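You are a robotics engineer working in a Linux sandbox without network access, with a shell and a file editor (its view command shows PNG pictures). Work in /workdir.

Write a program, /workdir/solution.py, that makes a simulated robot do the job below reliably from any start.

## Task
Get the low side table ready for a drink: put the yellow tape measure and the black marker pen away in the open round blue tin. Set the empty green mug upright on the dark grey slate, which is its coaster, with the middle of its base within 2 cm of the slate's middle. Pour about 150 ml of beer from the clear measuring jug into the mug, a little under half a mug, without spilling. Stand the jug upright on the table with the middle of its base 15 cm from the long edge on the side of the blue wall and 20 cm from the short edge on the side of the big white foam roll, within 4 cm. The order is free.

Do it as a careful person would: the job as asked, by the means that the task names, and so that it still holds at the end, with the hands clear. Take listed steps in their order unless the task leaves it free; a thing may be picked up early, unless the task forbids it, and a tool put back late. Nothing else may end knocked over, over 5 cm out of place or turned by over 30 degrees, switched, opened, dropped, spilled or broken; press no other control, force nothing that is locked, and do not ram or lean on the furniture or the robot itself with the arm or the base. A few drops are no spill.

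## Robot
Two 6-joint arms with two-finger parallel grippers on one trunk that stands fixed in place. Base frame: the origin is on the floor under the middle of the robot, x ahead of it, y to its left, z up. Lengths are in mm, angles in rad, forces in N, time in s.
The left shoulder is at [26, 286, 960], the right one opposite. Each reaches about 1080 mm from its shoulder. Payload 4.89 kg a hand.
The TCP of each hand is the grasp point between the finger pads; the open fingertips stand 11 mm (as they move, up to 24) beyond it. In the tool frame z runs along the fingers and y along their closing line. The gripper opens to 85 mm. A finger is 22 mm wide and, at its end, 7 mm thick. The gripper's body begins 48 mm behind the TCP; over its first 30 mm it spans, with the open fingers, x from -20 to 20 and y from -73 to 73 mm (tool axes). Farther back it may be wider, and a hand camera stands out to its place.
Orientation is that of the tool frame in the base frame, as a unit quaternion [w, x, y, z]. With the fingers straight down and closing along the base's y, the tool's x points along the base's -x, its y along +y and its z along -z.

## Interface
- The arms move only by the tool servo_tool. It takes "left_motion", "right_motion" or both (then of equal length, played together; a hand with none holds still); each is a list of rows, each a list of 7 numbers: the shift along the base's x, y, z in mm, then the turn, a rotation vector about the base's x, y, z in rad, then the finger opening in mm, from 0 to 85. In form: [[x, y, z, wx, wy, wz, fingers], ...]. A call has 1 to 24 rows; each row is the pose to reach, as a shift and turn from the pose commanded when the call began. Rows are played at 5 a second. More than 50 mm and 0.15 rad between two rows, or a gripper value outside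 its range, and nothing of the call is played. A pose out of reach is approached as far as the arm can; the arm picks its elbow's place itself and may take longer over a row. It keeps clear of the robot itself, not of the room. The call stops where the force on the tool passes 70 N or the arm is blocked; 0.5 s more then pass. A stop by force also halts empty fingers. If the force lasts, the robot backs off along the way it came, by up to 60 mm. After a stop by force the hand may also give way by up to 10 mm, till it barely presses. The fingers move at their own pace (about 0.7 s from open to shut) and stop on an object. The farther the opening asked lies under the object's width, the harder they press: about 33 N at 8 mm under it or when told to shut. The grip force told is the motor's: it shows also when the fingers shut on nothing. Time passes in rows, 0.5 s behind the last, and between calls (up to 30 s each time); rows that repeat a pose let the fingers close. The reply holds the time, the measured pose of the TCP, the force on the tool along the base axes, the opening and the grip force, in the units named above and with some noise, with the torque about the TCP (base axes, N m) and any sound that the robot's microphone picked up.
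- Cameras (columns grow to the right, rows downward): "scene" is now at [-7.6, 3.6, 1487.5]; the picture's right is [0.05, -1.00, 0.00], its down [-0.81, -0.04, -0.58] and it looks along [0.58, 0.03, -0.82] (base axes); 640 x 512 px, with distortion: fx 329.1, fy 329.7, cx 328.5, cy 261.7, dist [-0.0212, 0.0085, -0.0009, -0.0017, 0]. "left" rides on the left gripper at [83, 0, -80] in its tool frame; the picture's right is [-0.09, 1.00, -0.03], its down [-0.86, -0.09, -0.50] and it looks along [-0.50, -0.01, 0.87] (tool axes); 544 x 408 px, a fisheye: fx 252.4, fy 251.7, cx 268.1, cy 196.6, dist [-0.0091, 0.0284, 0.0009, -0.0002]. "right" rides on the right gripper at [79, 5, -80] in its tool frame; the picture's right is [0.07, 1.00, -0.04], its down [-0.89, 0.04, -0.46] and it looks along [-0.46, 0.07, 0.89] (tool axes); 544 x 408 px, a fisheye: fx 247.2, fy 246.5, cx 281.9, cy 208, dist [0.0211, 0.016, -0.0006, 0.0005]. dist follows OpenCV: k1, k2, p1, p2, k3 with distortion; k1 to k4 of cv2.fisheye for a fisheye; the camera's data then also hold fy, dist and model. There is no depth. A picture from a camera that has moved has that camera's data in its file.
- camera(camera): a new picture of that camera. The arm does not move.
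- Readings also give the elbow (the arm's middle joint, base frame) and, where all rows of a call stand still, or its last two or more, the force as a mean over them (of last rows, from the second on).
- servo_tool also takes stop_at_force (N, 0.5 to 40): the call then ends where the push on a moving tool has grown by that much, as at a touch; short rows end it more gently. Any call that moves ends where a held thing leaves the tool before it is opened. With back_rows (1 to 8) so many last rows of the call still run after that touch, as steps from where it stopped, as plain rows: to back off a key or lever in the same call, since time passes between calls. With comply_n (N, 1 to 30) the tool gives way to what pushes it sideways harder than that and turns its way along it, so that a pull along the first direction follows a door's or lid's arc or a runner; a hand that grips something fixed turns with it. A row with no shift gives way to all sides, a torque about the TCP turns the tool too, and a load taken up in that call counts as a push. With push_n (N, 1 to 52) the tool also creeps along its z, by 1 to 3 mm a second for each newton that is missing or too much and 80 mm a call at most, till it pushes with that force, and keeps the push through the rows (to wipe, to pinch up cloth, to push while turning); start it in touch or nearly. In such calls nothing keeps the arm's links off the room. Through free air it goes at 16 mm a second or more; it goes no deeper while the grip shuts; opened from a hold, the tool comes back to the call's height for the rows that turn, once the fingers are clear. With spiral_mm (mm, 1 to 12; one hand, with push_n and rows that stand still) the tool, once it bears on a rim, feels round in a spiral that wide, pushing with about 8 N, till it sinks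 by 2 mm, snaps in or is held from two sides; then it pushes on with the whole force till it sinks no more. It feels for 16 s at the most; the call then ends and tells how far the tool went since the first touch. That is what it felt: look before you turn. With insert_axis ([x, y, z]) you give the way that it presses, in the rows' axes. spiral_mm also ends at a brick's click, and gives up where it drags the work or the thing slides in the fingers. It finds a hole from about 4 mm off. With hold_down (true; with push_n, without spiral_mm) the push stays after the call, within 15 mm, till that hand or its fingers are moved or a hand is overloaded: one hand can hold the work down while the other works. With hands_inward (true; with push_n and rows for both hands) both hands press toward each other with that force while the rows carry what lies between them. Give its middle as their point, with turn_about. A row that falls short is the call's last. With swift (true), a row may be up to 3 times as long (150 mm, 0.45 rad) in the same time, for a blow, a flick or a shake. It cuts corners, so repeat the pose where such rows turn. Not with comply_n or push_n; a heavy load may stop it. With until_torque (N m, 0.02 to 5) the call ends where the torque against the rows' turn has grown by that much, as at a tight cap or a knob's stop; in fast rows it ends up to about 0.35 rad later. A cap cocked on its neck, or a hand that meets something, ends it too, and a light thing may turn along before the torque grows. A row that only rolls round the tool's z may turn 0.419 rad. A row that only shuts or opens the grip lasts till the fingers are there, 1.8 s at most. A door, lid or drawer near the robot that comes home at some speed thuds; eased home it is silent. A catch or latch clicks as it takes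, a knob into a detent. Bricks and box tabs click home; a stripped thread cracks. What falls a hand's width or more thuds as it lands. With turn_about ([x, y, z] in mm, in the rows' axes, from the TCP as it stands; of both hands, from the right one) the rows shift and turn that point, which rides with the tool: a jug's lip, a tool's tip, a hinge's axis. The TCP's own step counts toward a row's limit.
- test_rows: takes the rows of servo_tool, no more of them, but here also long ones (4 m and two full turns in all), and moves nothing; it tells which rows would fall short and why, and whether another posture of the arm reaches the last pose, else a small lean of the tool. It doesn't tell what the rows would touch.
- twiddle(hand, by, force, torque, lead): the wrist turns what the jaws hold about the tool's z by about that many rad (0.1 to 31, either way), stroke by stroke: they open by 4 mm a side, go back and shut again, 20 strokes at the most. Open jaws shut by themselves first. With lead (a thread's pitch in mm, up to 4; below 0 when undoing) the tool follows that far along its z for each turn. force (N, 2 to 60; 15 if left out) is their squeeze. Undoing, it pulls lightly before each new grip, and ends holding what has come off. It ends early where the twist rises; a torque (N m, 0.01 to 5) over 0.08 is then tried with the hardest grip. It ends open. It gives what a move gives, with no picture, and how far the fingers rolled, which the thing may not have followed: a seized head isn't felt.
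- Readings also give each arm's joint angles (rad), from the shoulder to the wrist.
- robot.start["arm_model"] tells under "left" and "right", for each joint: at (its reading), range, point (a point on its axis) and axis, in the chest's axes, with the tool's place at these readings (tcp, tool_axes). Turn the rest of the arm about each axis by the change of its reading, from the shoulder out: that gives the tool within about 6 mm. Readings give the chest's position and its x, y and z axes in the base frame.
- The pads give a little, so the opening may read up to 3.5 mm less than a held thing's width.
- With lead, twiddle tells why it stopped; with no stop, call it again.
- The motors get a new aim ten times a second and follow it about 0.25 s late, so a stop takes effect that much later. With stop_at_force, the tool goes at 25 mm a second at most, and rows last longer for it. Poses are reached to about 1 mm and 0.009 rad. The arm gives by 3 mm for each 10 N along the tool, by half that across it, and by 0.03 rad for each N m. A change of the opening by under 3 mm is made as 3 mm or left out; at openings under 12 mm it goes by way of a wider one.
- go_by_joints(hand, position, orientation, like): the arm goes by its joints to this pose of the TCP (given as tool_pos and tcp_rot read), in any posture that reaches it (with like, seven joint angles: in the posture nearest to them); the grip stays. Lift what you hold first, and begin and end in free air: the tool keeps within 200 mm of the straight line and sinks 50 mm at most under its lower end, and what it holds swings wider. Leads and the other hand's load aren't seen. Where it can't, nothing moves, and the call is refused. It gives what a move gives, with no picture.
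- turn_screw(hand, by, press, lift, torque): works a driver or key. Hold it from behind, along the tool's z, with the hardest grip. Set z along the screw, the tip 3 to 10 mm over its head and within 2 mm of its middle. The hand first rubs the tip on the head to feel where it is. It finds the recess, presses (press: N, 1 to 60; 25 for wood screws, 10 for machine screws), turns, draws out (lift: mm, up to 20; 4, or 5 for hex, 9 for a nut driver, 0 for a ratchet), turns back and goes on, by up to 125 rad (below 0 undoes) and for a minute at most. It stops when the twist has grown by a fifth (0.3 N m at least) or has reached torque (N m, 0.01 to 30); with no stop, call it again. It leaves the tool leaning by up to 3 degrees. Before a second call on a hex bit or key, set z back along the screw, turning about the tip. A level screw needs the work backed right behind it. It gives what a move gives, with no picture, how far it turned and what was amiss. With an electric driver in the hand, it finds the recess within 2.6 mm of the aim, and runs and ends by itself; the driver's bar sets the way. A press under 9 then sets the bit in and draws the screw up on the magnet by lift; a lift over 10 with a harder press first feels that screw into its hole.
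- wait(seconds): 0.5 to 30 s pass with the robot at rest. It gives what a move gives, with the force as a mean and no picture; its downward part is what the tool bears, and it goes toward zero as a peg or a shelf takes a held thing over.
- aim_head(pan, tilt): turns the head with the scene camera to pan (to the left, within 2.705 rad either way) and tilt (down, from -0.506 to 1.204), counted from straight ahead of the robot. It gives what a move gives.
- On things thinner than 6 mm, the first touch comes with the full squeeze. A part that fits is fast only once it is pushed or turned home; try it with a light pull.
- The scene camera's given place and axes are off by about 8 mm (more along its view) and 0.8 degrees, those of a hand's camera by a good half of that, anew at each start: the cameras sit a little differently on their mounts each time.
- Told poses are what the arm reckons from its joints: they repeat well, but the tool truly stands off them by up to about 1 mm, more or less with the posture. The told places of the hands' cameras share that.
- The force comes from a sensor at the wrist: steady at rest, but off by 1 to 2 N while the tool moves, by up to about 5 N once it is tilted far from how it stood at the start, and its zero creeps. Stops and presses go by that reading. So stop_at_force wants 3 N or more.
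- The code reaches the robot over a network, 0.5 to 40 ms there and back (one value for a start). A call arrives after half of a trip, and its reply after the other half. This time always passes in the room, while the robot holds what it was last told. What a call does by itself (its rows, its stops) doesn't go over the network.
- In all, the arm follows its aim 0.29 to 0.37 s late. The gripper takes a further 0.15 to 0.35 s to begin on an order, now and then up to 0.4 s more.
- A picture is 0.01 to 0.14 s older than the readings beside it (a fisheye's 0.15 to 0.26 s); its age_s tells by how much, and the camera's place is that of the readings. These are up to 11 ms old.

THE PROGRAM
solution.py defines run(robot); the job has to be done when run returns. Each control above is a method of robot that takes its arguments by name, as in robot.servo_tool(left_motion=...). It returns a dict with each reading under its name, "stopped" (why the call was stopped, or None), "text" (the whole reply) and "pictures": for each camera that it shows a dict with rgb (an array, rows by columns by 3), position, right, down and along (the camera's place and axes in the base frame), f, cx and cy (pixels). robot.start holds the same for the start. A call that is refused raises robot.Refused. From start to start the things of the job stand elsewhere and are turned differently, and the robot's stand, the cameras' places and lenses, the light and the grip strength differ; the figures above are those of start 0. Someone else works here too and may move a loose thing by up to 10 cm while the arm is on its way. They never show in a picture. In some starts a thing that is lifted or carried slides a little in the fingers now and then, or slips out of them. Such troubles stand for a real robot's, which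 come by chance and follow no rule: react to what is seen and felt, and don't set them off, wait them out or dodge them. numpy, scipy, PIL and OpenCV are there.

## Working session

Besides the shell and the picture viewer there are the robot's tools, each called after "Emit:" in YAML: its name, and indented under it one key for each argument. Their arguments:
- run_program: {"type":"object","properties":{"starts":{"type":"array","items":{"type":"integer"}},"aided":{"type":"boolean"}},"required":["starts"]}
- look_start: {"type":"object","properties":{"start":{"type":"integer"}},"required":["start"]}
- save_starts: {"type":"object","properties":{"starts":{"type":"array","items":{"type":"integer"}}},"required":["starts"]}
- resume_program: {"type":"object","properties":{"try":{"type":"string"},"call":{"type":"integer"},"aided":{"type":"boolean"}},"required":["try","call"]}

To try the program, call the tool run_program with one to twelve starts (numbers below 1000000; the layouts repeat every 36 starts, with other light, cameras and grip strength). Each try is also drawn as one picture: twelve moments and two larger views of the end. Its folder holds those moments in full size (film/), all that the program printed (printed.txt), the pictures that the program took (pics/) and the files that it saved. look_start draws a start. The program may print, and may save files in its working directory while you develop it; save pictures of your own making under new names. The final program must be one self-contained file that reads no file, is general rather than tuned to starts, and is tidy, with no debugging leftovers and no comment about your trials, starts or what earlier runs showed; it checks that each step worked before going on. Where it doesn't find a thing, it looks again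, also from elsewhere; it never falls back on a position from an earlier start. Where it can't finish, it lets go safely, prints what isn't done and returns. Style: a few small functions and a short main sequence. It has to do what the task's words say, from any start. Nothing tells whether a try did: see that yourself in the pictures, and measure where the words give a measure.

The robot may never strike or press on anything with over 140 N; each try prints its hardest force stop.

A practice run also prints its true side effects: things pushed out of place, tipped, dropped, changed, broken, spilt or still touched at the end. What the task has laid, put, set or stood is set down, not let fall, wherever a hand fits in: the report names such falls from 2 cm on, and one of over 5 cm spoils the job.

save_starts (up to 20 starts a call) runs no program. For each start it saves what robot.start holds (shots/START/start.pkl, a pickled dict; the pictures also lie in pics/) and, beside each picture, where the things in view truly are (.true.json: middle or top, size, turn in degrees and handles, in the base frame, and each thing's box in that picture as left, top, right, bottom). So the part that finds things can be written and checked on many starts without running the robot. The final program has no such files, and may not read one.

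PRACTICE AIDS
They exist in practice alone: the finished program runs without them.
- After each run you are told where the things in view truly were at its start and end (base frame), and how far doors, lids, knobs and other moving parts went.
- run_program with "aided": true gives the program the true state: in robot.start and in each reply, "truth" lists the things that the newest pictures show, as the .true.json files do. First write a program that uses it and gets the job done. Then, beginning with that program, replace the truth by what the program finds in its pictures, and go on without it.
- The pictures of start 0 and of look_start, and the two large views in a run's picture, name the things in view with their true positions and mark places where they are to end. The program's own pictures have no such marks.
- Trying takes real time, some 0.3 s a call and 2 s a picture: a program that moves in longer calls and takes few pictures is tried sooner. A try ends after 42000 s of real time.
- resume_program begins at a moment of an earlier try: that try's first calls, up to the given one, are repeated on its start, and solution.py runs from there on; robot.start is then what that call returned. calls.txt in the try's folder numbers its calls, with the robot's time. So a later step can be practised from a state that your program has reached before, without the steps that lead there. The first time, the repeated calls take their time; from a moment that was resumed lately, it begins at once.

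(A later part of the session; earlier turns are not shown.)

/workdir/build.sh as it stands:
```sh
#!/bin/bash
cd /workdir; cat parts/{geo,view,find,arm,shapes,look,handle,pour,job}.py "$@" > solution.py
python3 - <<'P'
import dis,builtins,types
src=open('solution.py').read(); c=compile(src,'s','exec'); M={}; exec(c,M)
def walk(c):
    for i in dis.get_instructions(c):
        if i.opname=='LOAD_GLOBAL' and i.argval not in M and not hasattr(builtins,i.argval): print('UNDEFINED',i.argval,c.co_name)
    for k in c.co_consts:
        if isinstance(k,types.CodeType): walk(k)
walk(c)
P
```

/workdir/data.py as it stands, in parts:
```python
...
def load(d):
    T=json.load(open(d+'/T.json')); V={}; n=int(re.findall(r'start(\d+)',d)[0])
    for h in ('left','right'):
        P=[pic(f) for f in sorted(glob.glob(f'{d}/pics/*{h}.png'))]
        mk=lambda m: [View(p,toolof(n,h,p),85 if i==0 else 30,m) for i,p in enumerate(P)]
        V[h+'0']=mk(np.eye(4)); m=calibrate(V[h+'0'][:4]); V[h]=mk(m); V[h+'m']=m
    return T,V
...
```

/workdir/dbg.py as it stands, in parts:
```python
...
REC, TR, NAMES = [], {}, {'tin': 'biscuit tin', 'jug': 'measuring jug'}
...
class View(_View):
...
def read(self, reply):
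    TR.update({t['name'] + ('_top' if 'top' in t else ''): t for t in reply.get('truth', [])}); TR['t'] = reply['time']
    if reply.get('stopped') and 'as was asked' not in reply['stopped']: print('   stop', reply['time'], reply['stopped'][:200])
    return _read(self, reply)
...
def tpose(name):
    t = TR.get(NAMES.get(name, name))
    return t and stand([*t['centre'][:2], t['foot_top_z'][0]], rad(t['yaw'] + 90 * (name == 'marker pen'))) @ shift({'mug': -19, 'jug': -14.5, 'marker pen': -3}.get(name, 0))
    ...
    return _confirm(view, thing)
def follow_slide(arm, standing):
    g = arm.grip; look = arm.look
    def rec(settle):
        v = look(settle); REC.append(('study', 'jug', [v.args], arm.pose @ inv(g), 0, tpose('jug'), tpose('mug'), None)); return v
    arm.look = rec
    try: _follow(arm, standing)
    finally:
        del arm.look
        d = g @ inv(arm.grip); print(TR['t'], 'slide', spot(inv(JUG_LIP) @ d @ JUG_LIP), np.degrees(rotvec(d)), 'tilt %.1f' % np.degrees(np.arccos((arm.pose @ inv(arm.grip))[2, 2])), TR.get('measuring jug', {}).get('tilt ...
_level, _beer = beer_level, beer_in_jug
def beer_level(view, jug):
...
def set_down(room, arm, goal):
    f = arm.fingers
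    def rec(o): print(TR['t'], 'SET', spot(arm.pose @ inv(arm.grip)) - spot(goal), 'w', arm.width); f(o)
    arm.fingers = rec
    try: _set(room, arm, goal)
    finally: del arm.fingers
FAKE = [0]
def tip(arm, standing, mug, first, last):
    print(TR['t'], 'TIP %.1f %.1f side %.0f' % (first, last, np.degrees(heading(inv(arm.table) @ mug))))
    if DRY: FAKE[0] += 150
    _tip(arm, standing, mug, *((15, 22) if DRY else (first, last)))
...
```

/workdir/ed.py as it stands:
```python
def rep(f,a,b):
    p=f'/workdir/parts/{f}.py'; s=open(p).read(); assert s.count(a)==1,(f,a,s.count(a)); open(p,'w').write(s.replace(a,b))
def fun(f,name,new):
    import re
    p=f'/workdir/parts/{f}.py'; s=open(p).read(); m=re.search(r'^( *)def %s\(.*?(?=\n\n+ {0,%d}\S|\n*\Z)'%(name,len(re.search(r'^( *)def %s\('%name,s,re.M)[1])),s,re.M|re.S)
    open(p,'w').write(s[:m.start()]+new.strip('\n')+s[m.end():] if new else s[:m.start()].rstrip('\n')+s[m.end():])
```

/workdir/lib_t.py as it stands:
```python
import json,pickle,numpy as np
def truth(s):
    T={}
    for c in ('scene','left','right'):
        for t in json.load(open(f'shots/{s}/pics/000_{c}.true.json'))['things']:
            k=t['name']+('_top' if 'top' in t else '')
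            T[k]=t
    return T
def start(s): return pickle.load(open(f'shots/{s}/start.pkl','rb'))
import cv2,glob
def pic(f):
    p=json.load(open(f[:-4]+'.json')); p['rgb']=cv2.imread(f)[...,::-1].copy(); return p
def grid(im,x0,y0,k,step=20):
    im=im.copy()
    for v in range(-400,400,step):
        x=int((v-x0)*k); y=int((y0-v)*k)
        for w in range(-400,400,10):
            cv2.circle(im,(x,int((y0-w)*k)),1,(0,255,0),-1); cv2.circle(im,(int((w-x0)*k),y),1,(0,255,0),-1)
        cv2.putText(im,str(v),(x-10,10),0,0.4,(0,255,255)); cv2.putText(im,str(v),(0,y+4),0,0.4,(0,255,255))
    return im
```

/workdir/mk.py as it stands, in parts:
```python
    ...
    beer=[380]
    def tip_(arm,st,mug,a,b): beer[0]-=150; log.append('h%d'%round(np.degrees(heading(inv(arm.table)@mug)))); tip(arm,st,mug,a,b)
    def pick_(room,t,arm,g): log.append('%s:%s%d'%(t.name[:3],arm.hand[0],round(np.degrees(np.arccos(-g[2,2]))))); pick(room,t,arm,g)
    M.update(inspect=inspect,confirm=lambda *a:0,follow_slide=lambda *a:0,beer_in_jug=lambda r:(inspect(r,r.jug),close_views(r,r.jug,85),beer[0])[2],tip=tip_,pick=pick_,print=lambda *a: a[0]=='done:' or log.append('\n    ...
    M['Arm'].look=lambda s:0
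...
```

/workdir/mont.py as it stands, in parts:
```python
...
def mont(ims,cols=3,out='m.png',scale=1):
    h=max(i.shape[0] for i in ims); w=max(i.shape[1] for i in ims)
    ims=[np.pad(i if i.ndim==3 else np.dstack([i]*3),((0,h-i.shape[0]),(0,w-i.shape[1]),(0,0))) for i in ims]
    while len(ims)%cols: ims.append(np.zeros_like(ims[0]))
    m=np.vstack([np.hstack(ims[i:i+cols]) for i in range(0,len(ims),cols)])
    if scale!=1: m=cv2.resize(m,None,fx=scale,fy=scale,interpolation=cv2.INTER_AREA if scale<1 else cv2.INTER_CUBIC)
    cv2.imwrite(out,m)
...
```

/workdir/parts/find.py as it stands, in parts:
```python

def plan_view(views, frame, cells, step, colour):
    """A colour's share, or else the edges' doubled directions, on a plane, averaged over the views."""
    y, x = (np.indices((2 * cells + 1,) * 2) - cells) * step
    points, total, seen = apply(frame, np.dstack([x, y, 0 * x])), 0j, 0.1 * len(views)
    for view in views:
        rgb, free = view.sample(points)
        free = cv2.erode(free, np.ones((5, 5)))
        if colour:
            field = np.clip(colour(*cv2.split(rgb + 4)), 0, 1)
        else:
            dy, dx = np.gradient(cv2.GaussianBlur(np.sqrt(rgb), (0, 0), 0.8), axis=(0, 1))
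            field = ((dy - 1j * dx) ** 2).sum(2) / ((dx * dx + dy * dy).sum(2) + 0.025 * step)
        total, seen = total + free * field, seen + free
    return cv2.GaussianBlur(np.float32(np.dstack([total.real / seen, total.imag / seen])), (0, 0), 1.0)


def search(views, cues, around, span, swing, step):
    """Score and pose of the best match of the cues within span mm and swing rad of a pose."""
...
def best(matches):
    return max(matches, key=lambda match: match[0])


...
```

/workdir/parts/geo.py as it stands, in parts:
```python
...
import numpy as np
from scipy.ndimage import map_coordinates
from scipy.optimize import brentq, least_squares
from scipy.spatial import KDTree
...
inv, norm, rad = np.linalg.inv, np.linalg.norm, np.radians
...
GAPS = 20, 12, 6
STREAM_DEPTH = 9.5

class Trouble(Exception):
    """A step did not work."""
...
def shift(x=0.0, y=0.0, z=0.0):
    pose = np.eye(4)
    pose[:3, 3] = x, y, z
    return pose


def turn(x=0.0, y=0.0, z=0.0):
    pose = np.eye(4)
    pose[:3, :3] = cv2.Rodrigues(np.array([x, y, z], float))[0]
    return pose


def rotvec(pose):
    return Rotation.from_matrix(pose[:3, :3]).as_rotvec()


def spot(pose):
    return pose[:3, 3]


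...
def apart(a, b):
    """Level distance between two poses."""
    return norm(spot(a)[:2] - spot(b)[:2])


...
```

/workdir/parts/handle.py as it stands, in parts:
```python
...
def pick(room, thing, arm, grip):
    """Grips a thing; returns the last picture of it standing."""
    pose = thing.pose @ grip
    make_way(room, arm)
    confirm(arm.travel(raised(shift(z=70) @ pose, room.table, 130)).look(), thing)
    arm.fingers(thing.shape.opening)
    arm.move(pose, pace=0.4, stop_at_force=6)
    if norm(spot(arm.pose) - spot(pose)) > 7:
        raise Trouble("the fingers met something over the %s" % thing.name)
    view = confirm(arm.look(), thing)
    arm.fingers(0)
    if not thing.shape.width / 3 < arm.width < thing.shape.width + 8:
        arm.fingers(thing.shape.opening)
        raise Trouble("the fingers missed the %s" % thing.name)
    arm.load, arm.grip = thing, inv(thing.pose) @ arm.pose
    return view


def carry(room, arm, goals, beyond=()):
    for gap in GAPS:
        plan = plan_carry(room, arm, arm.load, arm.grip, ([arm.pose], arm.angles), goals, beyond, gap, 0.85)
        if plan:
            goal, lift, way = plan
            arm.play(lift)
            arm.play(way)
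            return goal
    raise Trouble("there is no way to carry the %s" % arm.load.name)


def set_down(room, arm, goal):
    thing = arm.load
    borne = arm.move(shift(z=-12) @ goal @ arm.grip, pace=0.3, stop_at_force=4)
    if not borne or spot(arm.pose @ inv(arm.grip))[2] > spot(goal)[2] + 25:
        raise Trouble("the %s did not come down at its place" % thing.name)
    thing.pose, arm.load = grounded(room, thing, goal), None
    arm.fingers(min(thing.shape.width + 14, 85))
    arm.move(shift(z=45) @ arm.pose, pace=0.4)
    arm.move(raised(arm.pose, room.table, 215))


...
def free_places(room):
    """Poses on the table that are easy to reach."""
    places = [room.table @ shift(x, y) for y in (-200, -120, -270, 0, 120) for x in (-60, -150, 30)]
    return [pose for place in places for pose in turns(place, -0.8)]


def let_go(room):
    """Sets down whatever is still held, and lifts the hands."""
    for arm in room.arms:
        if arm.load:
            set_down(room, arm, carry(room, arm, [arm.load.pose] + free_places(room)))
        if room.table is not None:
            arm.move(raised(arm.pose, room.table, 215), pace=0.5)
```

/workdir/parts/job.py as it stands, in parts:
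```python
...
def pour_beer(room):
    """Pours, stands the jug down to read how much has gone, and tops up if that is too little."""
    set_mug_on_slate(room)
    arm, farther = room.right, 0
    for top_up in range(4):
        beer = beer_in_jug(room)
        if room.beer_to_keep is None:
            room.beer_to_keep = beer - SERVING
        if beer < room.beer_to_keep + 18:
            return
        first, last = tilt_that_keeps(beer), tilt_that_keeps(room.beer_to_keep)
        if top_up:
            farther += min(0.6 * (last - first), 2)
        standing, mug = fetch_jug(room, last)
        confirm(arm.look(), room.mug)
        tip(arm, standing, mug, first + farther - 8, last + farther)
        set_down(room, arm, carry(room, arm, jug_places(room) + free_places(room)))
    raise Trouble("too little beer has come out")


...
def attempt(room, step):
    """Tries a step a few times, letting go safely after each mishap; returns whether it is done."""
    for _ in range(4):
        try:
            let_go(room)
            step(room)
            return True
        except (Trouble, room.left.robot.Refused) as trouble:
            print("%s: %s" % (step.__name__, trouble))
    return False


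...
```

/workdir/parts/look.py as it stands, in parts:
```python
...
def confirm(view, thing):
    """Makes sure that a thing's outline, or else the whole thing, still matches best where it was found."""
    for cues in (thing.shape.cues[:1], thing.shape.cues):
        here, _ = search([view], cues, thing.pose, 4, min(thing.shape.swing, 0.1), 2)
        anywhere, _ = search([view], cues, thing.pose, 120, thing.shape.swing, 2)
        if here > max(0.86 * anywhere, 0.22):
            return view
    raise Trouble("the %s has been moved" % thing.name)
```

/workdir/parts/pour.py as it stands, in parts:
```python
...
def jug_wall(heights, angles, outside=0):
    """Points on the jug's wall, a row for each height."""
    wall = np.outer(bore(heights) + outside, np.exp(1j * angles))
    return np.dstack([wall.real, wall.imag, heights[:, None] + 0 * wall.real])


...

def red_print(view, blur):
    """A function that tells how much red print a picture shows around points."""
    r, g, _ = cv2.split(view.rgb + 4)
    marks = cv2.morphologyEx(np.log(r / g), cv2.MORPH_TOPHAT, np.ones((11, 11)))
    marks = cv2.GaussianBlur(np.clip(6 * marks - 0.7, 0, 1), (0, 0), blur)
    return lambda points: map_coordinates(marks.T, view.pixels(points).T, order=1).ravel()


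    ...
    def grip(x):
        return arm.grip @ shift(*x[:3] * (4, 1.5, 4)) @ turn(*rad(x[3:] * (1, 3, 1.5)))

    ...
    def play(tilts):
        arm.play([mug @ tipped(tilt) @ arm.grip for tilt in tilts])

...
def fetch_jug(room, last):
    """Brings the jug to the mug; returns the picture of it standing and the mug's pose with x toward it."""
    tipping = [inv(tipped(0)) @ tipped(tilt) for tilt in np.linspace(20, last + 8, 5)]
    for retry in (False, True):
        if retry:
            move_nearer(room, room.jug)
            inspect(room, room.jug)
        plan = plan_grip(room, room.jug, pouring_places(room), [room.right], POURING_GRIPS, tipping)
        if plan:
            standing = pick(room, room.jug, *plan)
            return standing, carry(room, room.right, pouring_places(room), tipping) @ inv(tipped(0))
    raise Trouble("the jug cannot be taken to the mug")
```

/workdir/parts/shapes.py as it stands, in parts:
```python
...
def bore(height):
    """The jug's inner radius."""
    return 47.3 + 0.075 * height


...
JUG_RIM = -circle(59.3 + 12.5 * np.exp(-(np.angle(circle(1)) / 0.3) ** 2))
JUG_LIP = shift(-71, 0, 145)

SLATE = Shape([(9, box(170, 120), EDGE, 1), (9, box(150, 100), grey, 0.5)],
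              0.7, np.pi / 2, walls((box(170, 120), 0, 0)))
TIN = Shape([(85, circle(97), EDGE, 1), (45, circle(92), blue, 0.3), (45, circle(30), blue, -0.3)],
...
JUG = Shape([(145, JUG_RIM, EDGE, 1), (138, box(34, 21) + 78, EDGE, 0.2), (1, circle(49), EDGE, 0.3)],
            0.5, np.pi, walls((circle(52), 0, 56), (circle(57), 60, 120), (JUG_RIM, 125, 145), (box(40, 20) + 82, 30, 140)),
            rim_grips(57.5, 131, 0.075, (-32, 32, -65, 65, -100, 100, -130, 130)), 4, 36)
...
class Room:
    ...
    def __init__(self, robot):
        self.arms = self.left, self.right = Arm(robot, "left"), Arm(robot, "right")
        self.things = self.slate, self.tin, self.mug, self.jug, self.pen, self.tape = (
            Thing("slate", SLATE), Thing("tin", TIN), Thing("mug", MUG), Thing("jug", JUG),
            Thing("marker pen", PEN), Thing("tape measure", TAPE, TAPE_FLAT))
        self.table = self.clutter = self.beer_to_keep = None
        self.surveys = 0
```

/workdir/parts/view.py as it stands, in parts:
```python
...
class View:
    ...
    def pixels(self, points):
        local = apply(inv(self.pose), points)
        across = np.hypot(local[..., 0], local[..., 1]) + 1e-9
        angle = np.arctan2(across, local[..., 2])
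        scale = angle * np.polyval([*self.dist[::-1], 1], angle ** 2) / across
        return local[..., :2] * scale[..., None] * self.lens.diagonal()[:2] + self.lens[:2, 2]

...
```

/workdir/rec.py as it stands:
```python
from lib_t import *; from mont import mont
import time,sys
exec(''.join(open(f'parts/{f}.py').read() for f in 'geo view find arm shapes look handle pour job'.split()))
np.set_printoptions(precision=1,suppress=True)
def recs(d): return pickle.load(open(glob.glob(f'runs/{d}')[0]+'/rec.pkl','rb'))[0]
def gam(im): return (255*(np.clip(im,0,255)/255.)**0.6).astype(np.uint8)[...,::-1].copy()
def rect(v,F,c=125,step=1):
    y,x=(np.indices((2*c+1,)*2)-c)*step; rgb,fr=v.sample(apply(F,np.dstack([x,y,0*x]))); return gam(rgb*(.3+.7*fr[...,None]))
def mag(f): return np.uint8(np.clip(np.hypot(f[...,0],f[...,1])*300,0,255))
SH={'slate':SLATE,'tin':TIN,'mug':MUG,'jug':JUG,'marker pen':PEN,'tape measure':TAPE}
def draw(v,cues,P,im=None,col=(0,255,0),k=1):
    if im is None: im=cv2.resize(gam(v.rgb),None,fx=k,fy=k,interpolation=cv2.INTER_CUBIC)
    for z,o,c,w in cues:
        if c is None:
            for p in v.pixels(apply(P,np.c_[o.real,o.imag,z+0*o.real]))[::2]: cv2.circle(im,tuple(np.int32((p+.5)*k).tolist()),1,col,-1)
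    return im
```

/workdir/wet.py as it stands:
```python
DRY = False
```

View /workdir/m.png

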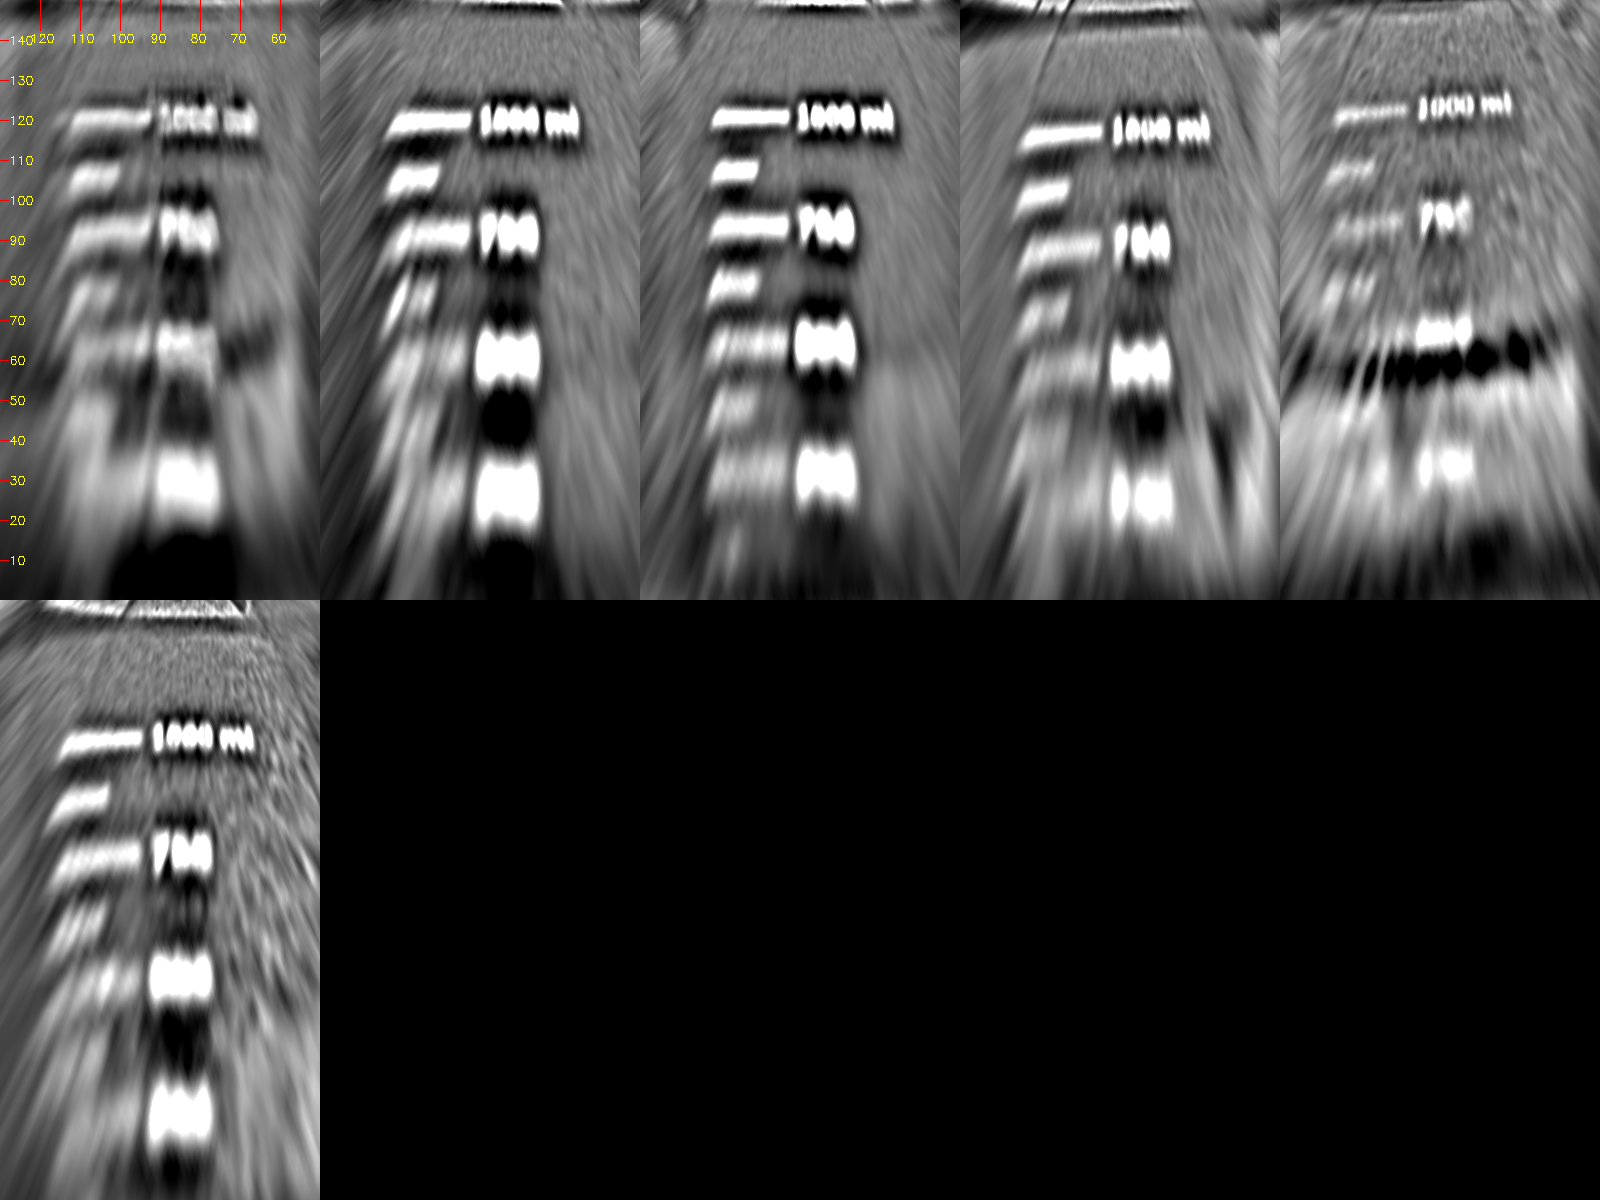

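```bash
cd /workdir && cat > t.py <<'P'
from rec import *
def edge_field(rgb, step):
    dy, dx = np.gradient(cv2.GaussianBlur(np.sqrt(rgb), (0, 0), 0.8), axis=(0, 1))
    return ((dy - 1j * dx) ** 2).sum(2) / ((dx * dx + dy * dy).sum(2) + 0.025 * step)
def arc(r,a,b): return r*np.exp(1j*rad(np.arange(a,b+.1,2.5)))
def at(z,o): return np.c_[o.real,o.imag,z+0*o.real,1+0*o.real]
RIM=at(145,JUG_RIM); BASE=at(1,float(sys.argv[1])*np.exp(1j*rad(np.arange(-150,-25,6))))
MARKS=np.concatenate([at(z,arc(bore(z)+2,-111,b)) for z,b in ((120.5,-66),(107,-101),(93.5,-76),(79,-101),(64,-76))]+[at(32,arc(bore(32)+2,-89,-76))])
def grid(*axes): return np.array([shift(*x[:3]) @ turn(*rad(x[3:])) for x in product(*axes)])
SL=grid(range(-8,9,2),[0],range(-34,5,2),[0],np.arange(-9,9.1,1.5),[0])
def fit(view,tool,grip):
    redness = np.log(view.rgb + 4) @ [1, -1, 0]
    edges = edge_field(view.rgb, 1)
    maps = np.float32(np.dstack([edges.real, edges.imag, np.clip(12 * (redness - cv2.GaussianBlur(redness,(0,0), 4)), 0, 1)]) * view.free[..., None])
    for k,slides in [(3,SL)]+[(1+k,N[k]) for k in (1,1,1,.5,.5,.25)]:
        grips=grip@slides; jugs=(tool@inv(grips))[:,:3].transpose(0,2,1); m=cv2.GaussianBlur(maps,(0,0),k); parts=[]
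        for pts,w in ((RIM,1),(BASE,.3),(MARKS,.6)):
            px=np.float32(view.pixels(pts@jugs)); seen=cv2.remap(m,px,None,cv2.INTER_LINEAR)
            along=np.gradient(px@[1,1j],axis=1); along=along/along.conj()
            parts.append(w*(seen[...,2] if pts is MARKS else seen[...,0]*along.real+seen[...,1]*along.imag).mean(1))
        i=sum(parts).argmax(); grip=grips[i]
    return [p[i] for p in parts],grip
N={k:grid(*np.outer([1,1,1,.6,.6,.8],[0,-k,k])) for k in (1,.5,.25)}
ims=[]
for d in sorted(glob.glob('runs/01[56]*')):
    R=recs(d[5:]); print(d)
    for i,r in enumerate(R):
        first=r[0]=='confirm' and r[1]=='jug' and r[2][0][2]<80 and any(q[0]=='study' for q in R[i:i+3])
        if not(first or r[0]=='study'): continue
        v=View(*r[2][0]); tool=r[2][0][1]
        if first: g0=g=inv(r[3])@tool
        t=time.time(); sc,g1=fit(v,tool,g); D=g0@inv(g1)
        if not first: g=g1
        print('  stand' if first else '       ','%.2f %.2f %.2f'%tuple(sc),'lip',spot(inv(JUG_LIP)@D@JUG_LIP),'rot',np.degrees(rotvec(D)),'tilt %.1f'%np.degrees(np.arccos((tool@inv(g1))[2,2])),'z %.0f'%g1[2,3])
        if 'start12' in d or '137' in d: ims.append(draw(v,JUG.cues,tool@inv(g1))[60:380,220:])
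print(time.time()-t)
mont(ims[:15],5)
P
python3 t.py 49
```

```text
runs/015_start3
  stand 0.42 0.25 0.42 lip [-0.7 -2.   1.1] rot [-0.6 -0.2  1. ] tilt 0.6 z 129
        0.33 0.23 0.42 lip [0.9 1.1 1.5] rot [-0.9  0.4 -0.9] tilt 1.2 z 130
        0.32 0.23 0.44 lip [ 0.7 -0.5  2.6] rot [-2.4  0.9  0.6] tilt 1.5 z 129
        0.28 0.24 0.44 lip [2.2 2.7 1.1] rot [-3.8  2.2 -0.2] tilt 1.8 z 132
  stand 0.45 0.25 0.43 lip [-1.2 -2.   1.1] rot [-0.6 -0.2  0.8] tilt 0.6 z 129
        0.31 0.24 0.43 lip [0.7 0.4 1. ] rot [-0.9  0.  -0.1] tilt 1.1 z 129
runs/015_start33
  stand 0.48 0.23 0.41 lip [ 0.8 -0.2  1. ] rot [-0.4  1.3  0.3] tilt 1.4 z 133
        0.35 0.22 0.44 lip [-1.8  1.1 -2.4] rot [-1.  -0.2 -0.2] tilt 0.6 z 132
        0.29 0.24 0.46 lip [-0.8  1.   1.2] rot [-4.6  2.1  1.2] tilt 4.1 z 132
runs/015_start4
  stand 0.43 0.26 0.42 lip [ 1.3  0.6 -0.5] rot [-0.5 -0.4 -0.2] tilt 0.6 z 130
        0.42 0.28 0.42 lip [ 0.3 -2.2  0.3] rot [-0.5 -0.2  1.8] tilt 0.5 z 130
        0.41 0.28 0.41 lip [ 0.2 -1.3 -2.7] rot [-1.1  0.2  1.7] tilt 0.8 z 133
        0.42 0.28 0.42 lip [ 0.4 -2.4 -1.8] rot [-1.4  0.3  2.1] tilt 0.9 z 133
runs/015_start8
  stand 0.48 0.26 0.45 lip [-1.3  0.7 -0.9] rot [-0.3 -0.5 -0.2] tilt 0.6 z 131
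        0.36 0.25 0.43 lip [ 0.6 -2.5  0. ] rot [-0.4 -0.8  1. ] tilt 0.8 z 129
        0.31 0.25 0.43 lip [ 0.1  0.2 -0.6] rot [-0.7 -0.5 -0.2] tilt 3.0 z 130
  stand 0.45 0.26 0.46 lip [-0.8 -0.2 -0.9] rot [-0.4 -0.1  0.8] tilt 0.4 z 131
        0.34 0.25 0.43 lip [-0.3 -2.1  0.4] rot [-0.5 -0.   0.6] tilt 0.9 z 130
        0.37 0.25 0.42 lip [ 0.1 -4.2  0.7] rot [-0.7  0.1  2.1] tilt 0.7 z 130
runs/016_start12
  stand 0.49 0.22 0.41 lip [-0.2  5.9 -0.1] rot [-0.2  1.  -1.7] tilt 1.0 z 133
        0.45 0.27 0.44 lip [-1.  -1.1 -0.6] rot [-0.4 -0.5  0.6] tilt 0.8 z 130
  stand 0.49 0.22 0.40 lip [-0.6  3.5 -0.2] rot [-0.2  1.2 -0.9] tilt 1.2 z 133
        0.45 0.27 0.44 lip [-1.9 -0.1 -0.8] rot [-0.9 -0.3 -0.2] tilt 1.0 z 130
        0.38 0.24 0.47 lip [1.4 0.5 4.2] rot [-3.5  2.7 -0. ] tilt 49.0 z 130
        0.38 0.21 0.45 lip [2.9 2.7 4.3] rot [-3.8  3.1 -1.4] tilt 63.0 z 131
  stand 0.54 0.22 0.40 lip [0.1 0.8 0.5] rot [-0.1  1.1 -1.4] tilt 1.1 z 133
        0.55 0.27 0.37 lip [ -2.8  -0.6 -34.3] rot [-0.6 -1.   2. ] tilt 1.0 z 163
        0.52 0.22 0.37 lip [ -2.7   0.2 -28.2] rot [0.5 1.2 1. ] tilt 53.0 z 162
runs/016_start137
  stand 0.42 0.22 0.35 lip [-1.9  2.6  3. ] rot [ 0.  -0.2 -2.6] tilt 0.2 z 128
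        0.39 0.25 0.43 lip [-2.3 -2.7 -0.8] rot [-0.8 -0.6  1.6] tilt 0.8 z 131
  stand 0.38 0.20 0.35 lip [-2.3  3.3  2.5] rot [ 0.1  0.5 -2.6] tilt 0.5 z 130
        0.35 0.24 0.42 lip [-2.2  3.7  2.7] rot [-0.6 -0.2 -3.4] tilt 0.5 z 128
  stand 0.38 0.21 0.36 lip [-2.6  2.4  2.3] rot [ 0.4  0.1 -2.4] tilt 0.4 z 129
        0.36 0.25 0.43 lip [-2.9  2.2  0.7] rot [-0.6 -1.2 -2.2] tilt 1.4 z 127
  stand 0.38 0.22 0.36 lip [-2.4  4.2  2. ] rot [ 0.   0.5 -3. ] tilt 0.5 z 130
        0.35 0.25 0.43 lip [-3.4  2.1  2.2] rot [-0.6 -0.9 -2.6] tilt 1.3 z 126
runs/016_start18
  stand 0.49 0.26 0.43 lip [-1.2 -1.2  0.3] rot [-0.7 -0.3  0.6] tilt 0.7 z 129
        0.34 0.25 0.41 lip [-1.  -0.7  0.2] rot [-0.7 -0.8  0.2] tilt 0.5 z 129
        0.33 0.22 0.41 lip [ 0.8 -2.4  2.1] rot [-1.5  0.9  1.8] tilt 51.0 z 130
        0.36 0.24 0.41 lip [ 2.  -0.4  4.1] rot [-1.7  2.   0.2] tilt 62.6 z 130
        0.31 0.25 0.43 lip [-0.1 -0.7  1.1] rot [-2.7  0.6  1. ] tilt 2.0 z 130
  stand 0.45 0.25 0.41 lip [-0.2 -3.2  1.4] rot [-0.7  0.2  2.5] tilt 0.7 z 129
        0.35 0.25 0.41 lip [ 0.  -1.7  0.4] rot [-1.1 -0.2  1.8] tilt 1.1 z 129
        0.31 0.22 0.41 lip [-0.3 -1.7  1.8] rot [-1.5  0.4  1.7] tilt 57.6 z 129
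        0.33 0.23 0.41 lip [-0.4 -1.5  1.8] rot [-1.5  0.4  1.5] tilt 65.7 z 129
        0.33 0.25 0.42 lip [1.4 1.  1.7] rot [-2.4  0.6  0.4] tilt 1.3 z 129
runs/016_start22
  stand 0.55 0.22 0.38 lip [-0.1 -6.2  0.7] rot [-0.3  1.   1.9] tilt 1.1 z 132
        0.39 0.25 0.38 lip [-2.3 -2.7 -0.1] rot [-0.6 -0.5  0.4] tilt 0.5 z 130
        0.40 0.20 0.39 lip [-1.8 -3.8  2.9] rot [-1.3  0.6  1.1] tilt 52.1 z 129
        0.41 0.20 0.40 lip [-0.1 -0.9  4.3] rot [-1.3  1.9 -1. ] tilt 64.1 z 130
        0.34 0.24 0.40 lip [-0.8 -1.6  2.4] rot [-2.1  0.6 -0.5] tilt 2.0 z 129
runs/016_start34
runs/016_start69
  stand 0.51 0.21 0.41 lip [ 1.1 -3.2  1.8] rot [-0.4  1.5  1.1] tilt 1.5 z 132
        0.36 0.21 0.44 lip [-1.2  0.2  0.4] rot [-0.4  0.3 -0.6] tilt 0.7 z 131
        0.31 0.21 0.41 lip [-0.4 -1.2  3. ] rot [-0.7  0.4 -0.1] tilt 52.3 z 129
        0.39 0.20 0.40 lip [1.8 0.2 4.1] rot [-0.7  1.9 -1.1] tilt 63.3 z 131
        0.35 0.23 0.43 lip [-1.7 -0.8  1.7] rot [-1.1  0.7  0.3] tilt 0.9 z 130
0.10795402526855469
```

View /workdir/m.png

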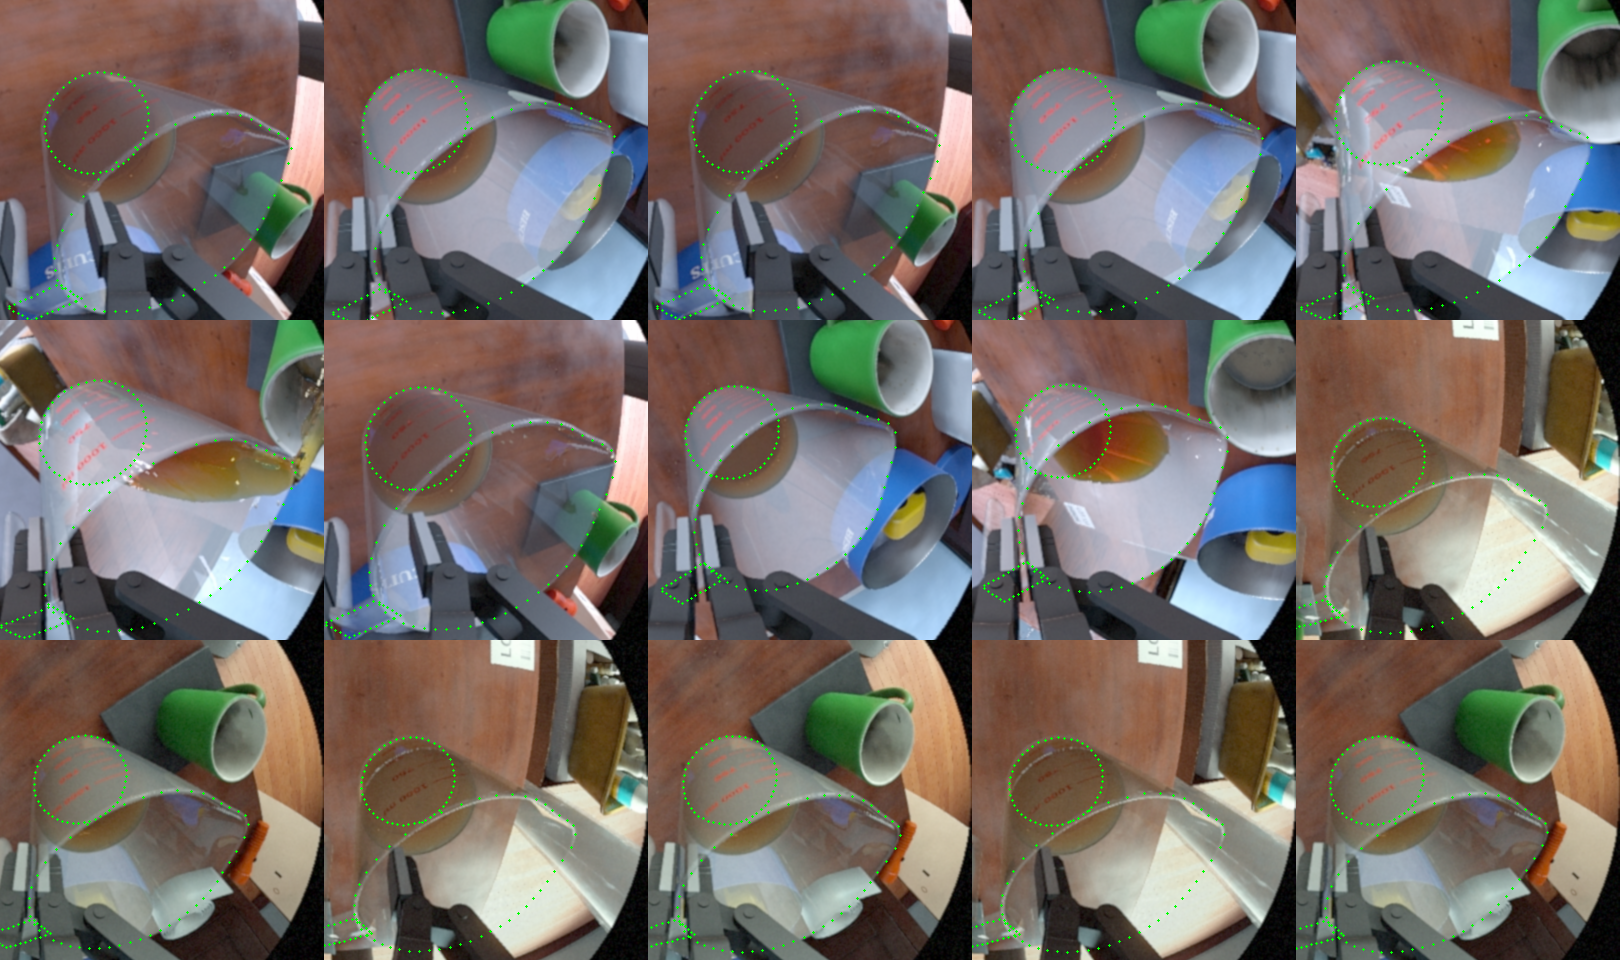

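```bash
cd /workdir && python3 - <<'P'
from ed import *
rep('find','''        if colour:
            field = np.clip(colour(*cv2.split(rgb + 4)), 0, 1)
        else:
            dy, dx = np.gradient(cv2.GaussianBlur(np.sqrt(rgb), (0, 0), 0.8), axis=(0, 1))
            field = ((dy - 1j * dx) ** 2).sum(2) / ((dx * dx + dy * dy).sum(2) + 0.025 * step)
''','''        field = np.clip(colour(*cv2.split(rgb + 4)), 0, 1) if colour else edges(rgb, step)
''')
rep('find','''def plan_view(views, frame, cells, step, colour):
    """A colour's share, or else the edges' doubled directions, on a plane, averaged over the views."""''','''def edges(rgb, step=1):
    """The doubled direction of the edge at each pixel, as a complex number that is small where there is none."""
    dy, dx = np.gradient(cv2.GaussianBlur(np.sqrt(rgb), (0, 0), 0.8), axis=(0, 1))
    return ((dy - 1j * dx) ** 2).sum(2) / ((dx * dx + dy * dy).sum(2) + 0.025 * step)


def plan_view(views, frame, cells, step, colour):
    """A colour's share, or else the edges, on a plane, averaged over the views."""''')
rep('geo','from scipy.ndimage import map_coordinates\n','')
rep('geo','STREAM_DEPTH = 9.5','STREAM_DEPTH = 10.8')
rep('shapes','''JUG_LIP = shift(-71, 0, 145)
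''','''JUG_LIP = shift(-71, 0, 145)
# The rows of the jug's red scale: height, and first and last degree from the handle.
JUG_SCALE = (120.5, -111, -65), (107, -111, -100), (93.5, -111, -75), (79, -111, -100), (64, -111, -75), (32, -89, -75)
''')
fun('pour','red_print','''
def jug_matcher(view):
    """A function that scores poses of the held jug by how its rim, its foot and its red scale fit a picture."""
    redness, lines = np.log(view.rgb + 4) @ [1, -1, 0], edges(view.rgb)
    red = np.clip(12 * (redness - cv2.GaussianBlur(redness, (0, 0), 4)), 0, 1)
    maps = np.float32(np.dstack([lines.real, lines.imag, red]) * view.free[..., None])
    rim = np.c_[JUG_RIM.real, JUG_RIM.imag, np.full(len(JUG_RIM), 145)]
    foot = jug_wall([1], rad(np.arange(-150, -25, 6)), 1.6)[0]
    scale = np.concatenate([jug_wall([z], rad(np.arange(first, last, 2.5)), 2)[0] for z, first, last in JUG_SCALE])

    def scores(jugs, blur):
        total, blurred = 0, cv2.GaussianBlur(maps, (0, 0), blur)
        for points, weight in ((rim, 1), (foot, 0.3), (scale, 0.6)):
            pixels = np.float32(view.pixels(points @ jugs[:, :3, :3].swapaxes(1, 2) + jugs[:, None, :3, 3]))
            real, imaginary, marks = cv2.split(cv2.remap(blurred, pixels, None, cv2.INTER_LINEAR))
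            along = 2 * np.angle(np.gradient(pixels @ [1, 1j], axis=1))
            total = total + weight * (marks if points is scale else real * np.cos(along) + imaginary * np.sin(along)).mean(1)
        return total

    return scores
''')
fun('pour','follow_slide','''
def follow_slide(arm):
    """Sees how the jug sits in the fingers: first among all slides between the pads, then more and more finely."""
    scores, grip = jug_matcher(arm.look(settle=False)), arm.grip
    stages = [(3, (range(-8, 9, 2), [0], range(-34, 5, 2), [0], np.linspace(-9, 9, 13), [0]))]
    stages += [(1 + step, np.outer([1, 1, 1, 0.1, 0.6, 0.8], [0, -step, step])) for step in (1, 1, 1, 0.5, 0.5, 0.25)]
    for blur, slides in stages:
        grips = np.array([grip @ shift(*slide[:3]) @ turn(*rad(slide[3:])) for slide in product(*slides)])
        score, grip = best(zip(scores(arm.pose @ inv(grips), blur), grips))
    if score < 0.7:
        raise Trouble("the jug is not to be seen in the fingers")
    arm.grip = grip
    if spot(grip)[2] > 148 or abs(grip[2, 0]) > 0.2:
        raise Trouble("the jug has slid too far in the fingers")
''')
rep('pour','tip(arm, standing, mug','tip(arm, mug')
rep('pour','            follow_slide(arm, standing)','            follow_slide(arm)')
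rep('pour','    follow_slide(arm, standing)','    follow_slide(arm)')
rep('pour',"returns the picture of it standing and the mug's pose with x toward it","returns the mug's pose with x toward the jug")
rep('pour','standing = pick','pick')
rep('pour','return standing, carry','return carry')
rep('job','standing, mug = ','mug = ')
rep('job','tip(arm, standing, ','tip(arm, ')
rep('job','farther += min(0.6 * (last - first), 2)','farther += np.clip(last - first - 1.2, 0.5 * (top_up - 1), 2)')
rep('job','for _ in range(4):\n        try','for _ in range(6):\n        try')
rep('look','            return view\n','            return\n')
rep('handle','''    """Grips a thing; returns the last picture of it standing."""
''','')
rep('handle','    view = confirm','    confirm')
rep('handle','    return view\n','')
rep('handle','''def carry(room, arm, goals, beyond=()):
''','''def check_hold(arm):
    """Makes sure that a thing held by its wall has not slipped down to the fingertips."""
    view, outline = arm.look(), arm.load.shape.cues[:1]
    _, sunk = best((search([view], outline, arm.pose @ shift(z=sunk) @ inv(arm.grip), 8, 0, 2)[0], sunk) for sunk in range(-4, 38, 2))
    if sunk > 17:
        raise Trouble("the %s has slipped in the fingers" % arm.load.name)


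def carry(room, arm, goals, beyond=()):
''')
rep('handle','''            arm.play(lift)
''','''            arm.play(lift)
            if arm.load in (room.mug, room.jug):
                check_hold(arm)
''')
rep('handle','''spot(goal)[2] + 25:
''','''spot(goal)[2] + 38:
        room.blocked.append(goal)
''')
rep('handle','''            set_down(room, arm, carry(room, arm, [arm.load.pose] + free_places(room)))
''','''            places = [place for place in [arm.load.pose] + free_places(room) if all(apart(place, other) > 40 for other in room.blocked)]
            set_down(room, arm, carry(room, arm, places, check=False))
''')
rep('handle','def carry(room, arm, goals, beyond=()):','def carry(room, arm, goals, beyond=(), check=True):')
rep('handle','if arm.load in (room.mug','if check and arm.load in (room.mug')
rep('shapes','self.surveys = 0','self.surveys, self.blocked = 0, []')
s=open('dbg.py').read().replace(', standing','')
s=s.replace('_level, _beer =','''_check = check_hold
def check_hold(arm):
    look = arm.look
    def rec():
        v = look(); REC.append(('hold', arm.load.name, [v.args], arm.pose @ inv(arm.grip), 0, tpose(arm.load.name), None, None)); return v
    arm.look = rec
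    try: _check(arm)
    finally: del arm.look
_level, _beer =''')
open('dbg.py','w').write(s)
s=open('mk.py').read().replace('arm,st,mug','arm,mug').replace('follow_slide=','check_hold=lambda *a:0,follow_slide=')
open('mk.py','w').write(s)
P
./build.sh dbg.py wet.py
cat > t.py <<'P'
from rec import *
class A: pass
for d in sorted(glob.glob('runs/01[56]*')):
    R=recs(d[5:]); print('\n',d[7:],end=' '); S=[]
    for i,r in enumerate(R):
        if r[0]=='confirm' and r[1] in('jug','mug') and 20<r[2][0][2]<80 or r[0]=='study':
            v=View(*r[2][0]); tool=r[2][0][1]
            if r[0]=='confirm': g0=inv(r[3])@tool; a=A(); a.grip=g0; print('|',end=' ')
            sc=np.array([search([v], SH[r[1]].cues[:1], tool @ shift(z=sunk) @ inv(g0), 8, 0, 2)[0] for sunk in range(-4, 38, 2)])
            S.append('%s%d(%.2f/%.2f)'%(r[1][0],sc.argmax()*2-4,sc[:11].max(),sc[11:].max()))
        if r[0]=='study':
            a.pose=tool; a.look=lambda settle:v; t=time.time()
            try: follow_slide(a)
            except Trouble as e: print(e,end=' ')
            t=time.time()-t
            print('%.1f'%np.degrees(rotvec(g0@inv(a.grip)))[1],end=' ')
    print('\n   ',*S,end='')
print(t)
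P
python3 t.py
```

```text
 5_start3 | | Traceback (most recent call last):
  File "/workdir/t.py", line 13, in <module>
    try: follow_slide(a)
         ~~~~~~~~~~~~^^^
  File "<string>", line 781, in follow_slide
  File "<string>", line 764, in jug_matcher
  File "<string>", line 731, in jug_wall
  File "<string>", line 414, in bore
TypeError: can't multiply sequence by non-int of type 'float'
```

```bash
cd /workdir && python3 - <<'P'
from ed import *
fun('pour','jug_wall','''
def jug_wall(heights, angles, outside=0):
    """Points on the jug's wall, a row for each height."""
    angle, height = np.meshgrid(angles, heights)
    radius = bore(height) + outside
    return np.dstack([radius * np.cos(angle), radius * np.sin(angle), height])
''')
P
./build.sh dbg.py wet.py; python3 t.py
```

```text
 5_start3 | | 0.6 1.3 2.2 | 0.1 
    m0(0.40/0.25) j0(0.33/0.29) j6(0.18/0.17) j4(0.19/0.16) j36(0.15/0.15) j-2(0.34/0.27) j2(0.18/0.17)
 5_start33 | | 0.4 2.2 
    m-2(0.42/0.29) j0(0.32/0.22) j8(0.19/0.14) j0(0.20/0.15)
 5_start4 | | 0.2 0.5 0.7 
    m2(0.41/0.28) j2(0.33/0.28) j2(0.34/0.18) j6(0.33/0.18) j6(0.33/0.19)
 5_start8 | | | 0.2 0.0 | 0.3 -0.0 
    m0(0.39/0.27) j2(0.38/0.19) j2(0.30/0.24) j0(0.24/0.16) j-2(0.21/0.16) j2(0.30/0.25) j0(0.21/0.16) j0(0.25/0.14)
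 6_start12 | | 0.0 | 0.2 2.0 2.4 | the jug has slid too far in the fingers -0.2 the jug has slid too far in the fingers -0.3 
    m2(0.38/0.26) j0(0.35/0.17) j2(0.36/0.18) j2(0.34/0.16) j4(0.37/0.18) j4(0.24/0.19) j4(0.22/0.15) j0(0.40/0.23) j36(0.19/0.44) j30(0.19/0.38)
 6_start137 | | 0.0 | 0.0 | -0.0 | 0.3 | 
    m-4(0.41/0.27) j-4(0.25/0.20) j4(0.27/0.18) j-2(0.21/0.17) j2(0.23/0.18) j-2(0.23/0.17) j2(0.25/0.18) j-2(0.23/0.18) j2(0.24/0.17) j-4(0.22/0.17)
 6_start18 | | | 0.1 0.5 1.2 1.2 | 0.3 0.6 0.7 1.1 
    m2(0.34/0.20) j0(0.28/0.19) j2(0.32/0.26) j2(0.23/0.18) j2(0.22/0.16) j0(0.23/0.15) j-2(0.23/0.19) j0(0.29/0.23) j6(0.23/0.19) j2(0.19/0.17) j2(0.24/0.16) j-4(0.22/0.19)
 6_start22 | | -0.0 0.7 1.3 1.2 
    m0(0.43/0.32) j2(0.36/0.26) j2(0.28/0.13) j0(0.33/0.19) j0(0.29/0.12) j4(0.23/0.16)
 6_start34 | | 
    m2(0.38/0.29) j4(0.22/0.18)
 6_start69 | | 0.1 0.3 0.8 0.7 
    m0(0.42/0.27) j0(0.37/0.20) j0(0.21/0.16) j-2(0.23/0.15) j0(0.29/0.13) j4(0.19/0.15)0.21566343307495117
```

```bash
cd /workdir && python3 - <<'P'
from ed import *
fun('handle','check_hold','''
def check_hold(arm):
    """Makes sure that a thing held by its wall has not slipped down to the fingertips."""
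    view, rim = arm.look(), arm.load.shape.cues[:1]
    held, slipped = (max(search([view], rim, arm.pose @ shift(z=depth) @ inv(arm.grip), 8, 0, 2)[0] for depth in depths)
                     for depths in (range(-4, 16, 2), range(20, 40, 2)))
    if slipped > 1.25 * held:
        raise Trouble("the %s has slipped in the fingers" % arm.load.name)
''')
P
./build.sh dbg.py wet.py; python3 mk.py 34
```

```text
34 6s cpu, sim 361s mug:l0 mar:l0 tap:l0 jug:r4 jug:r4 h-25
```

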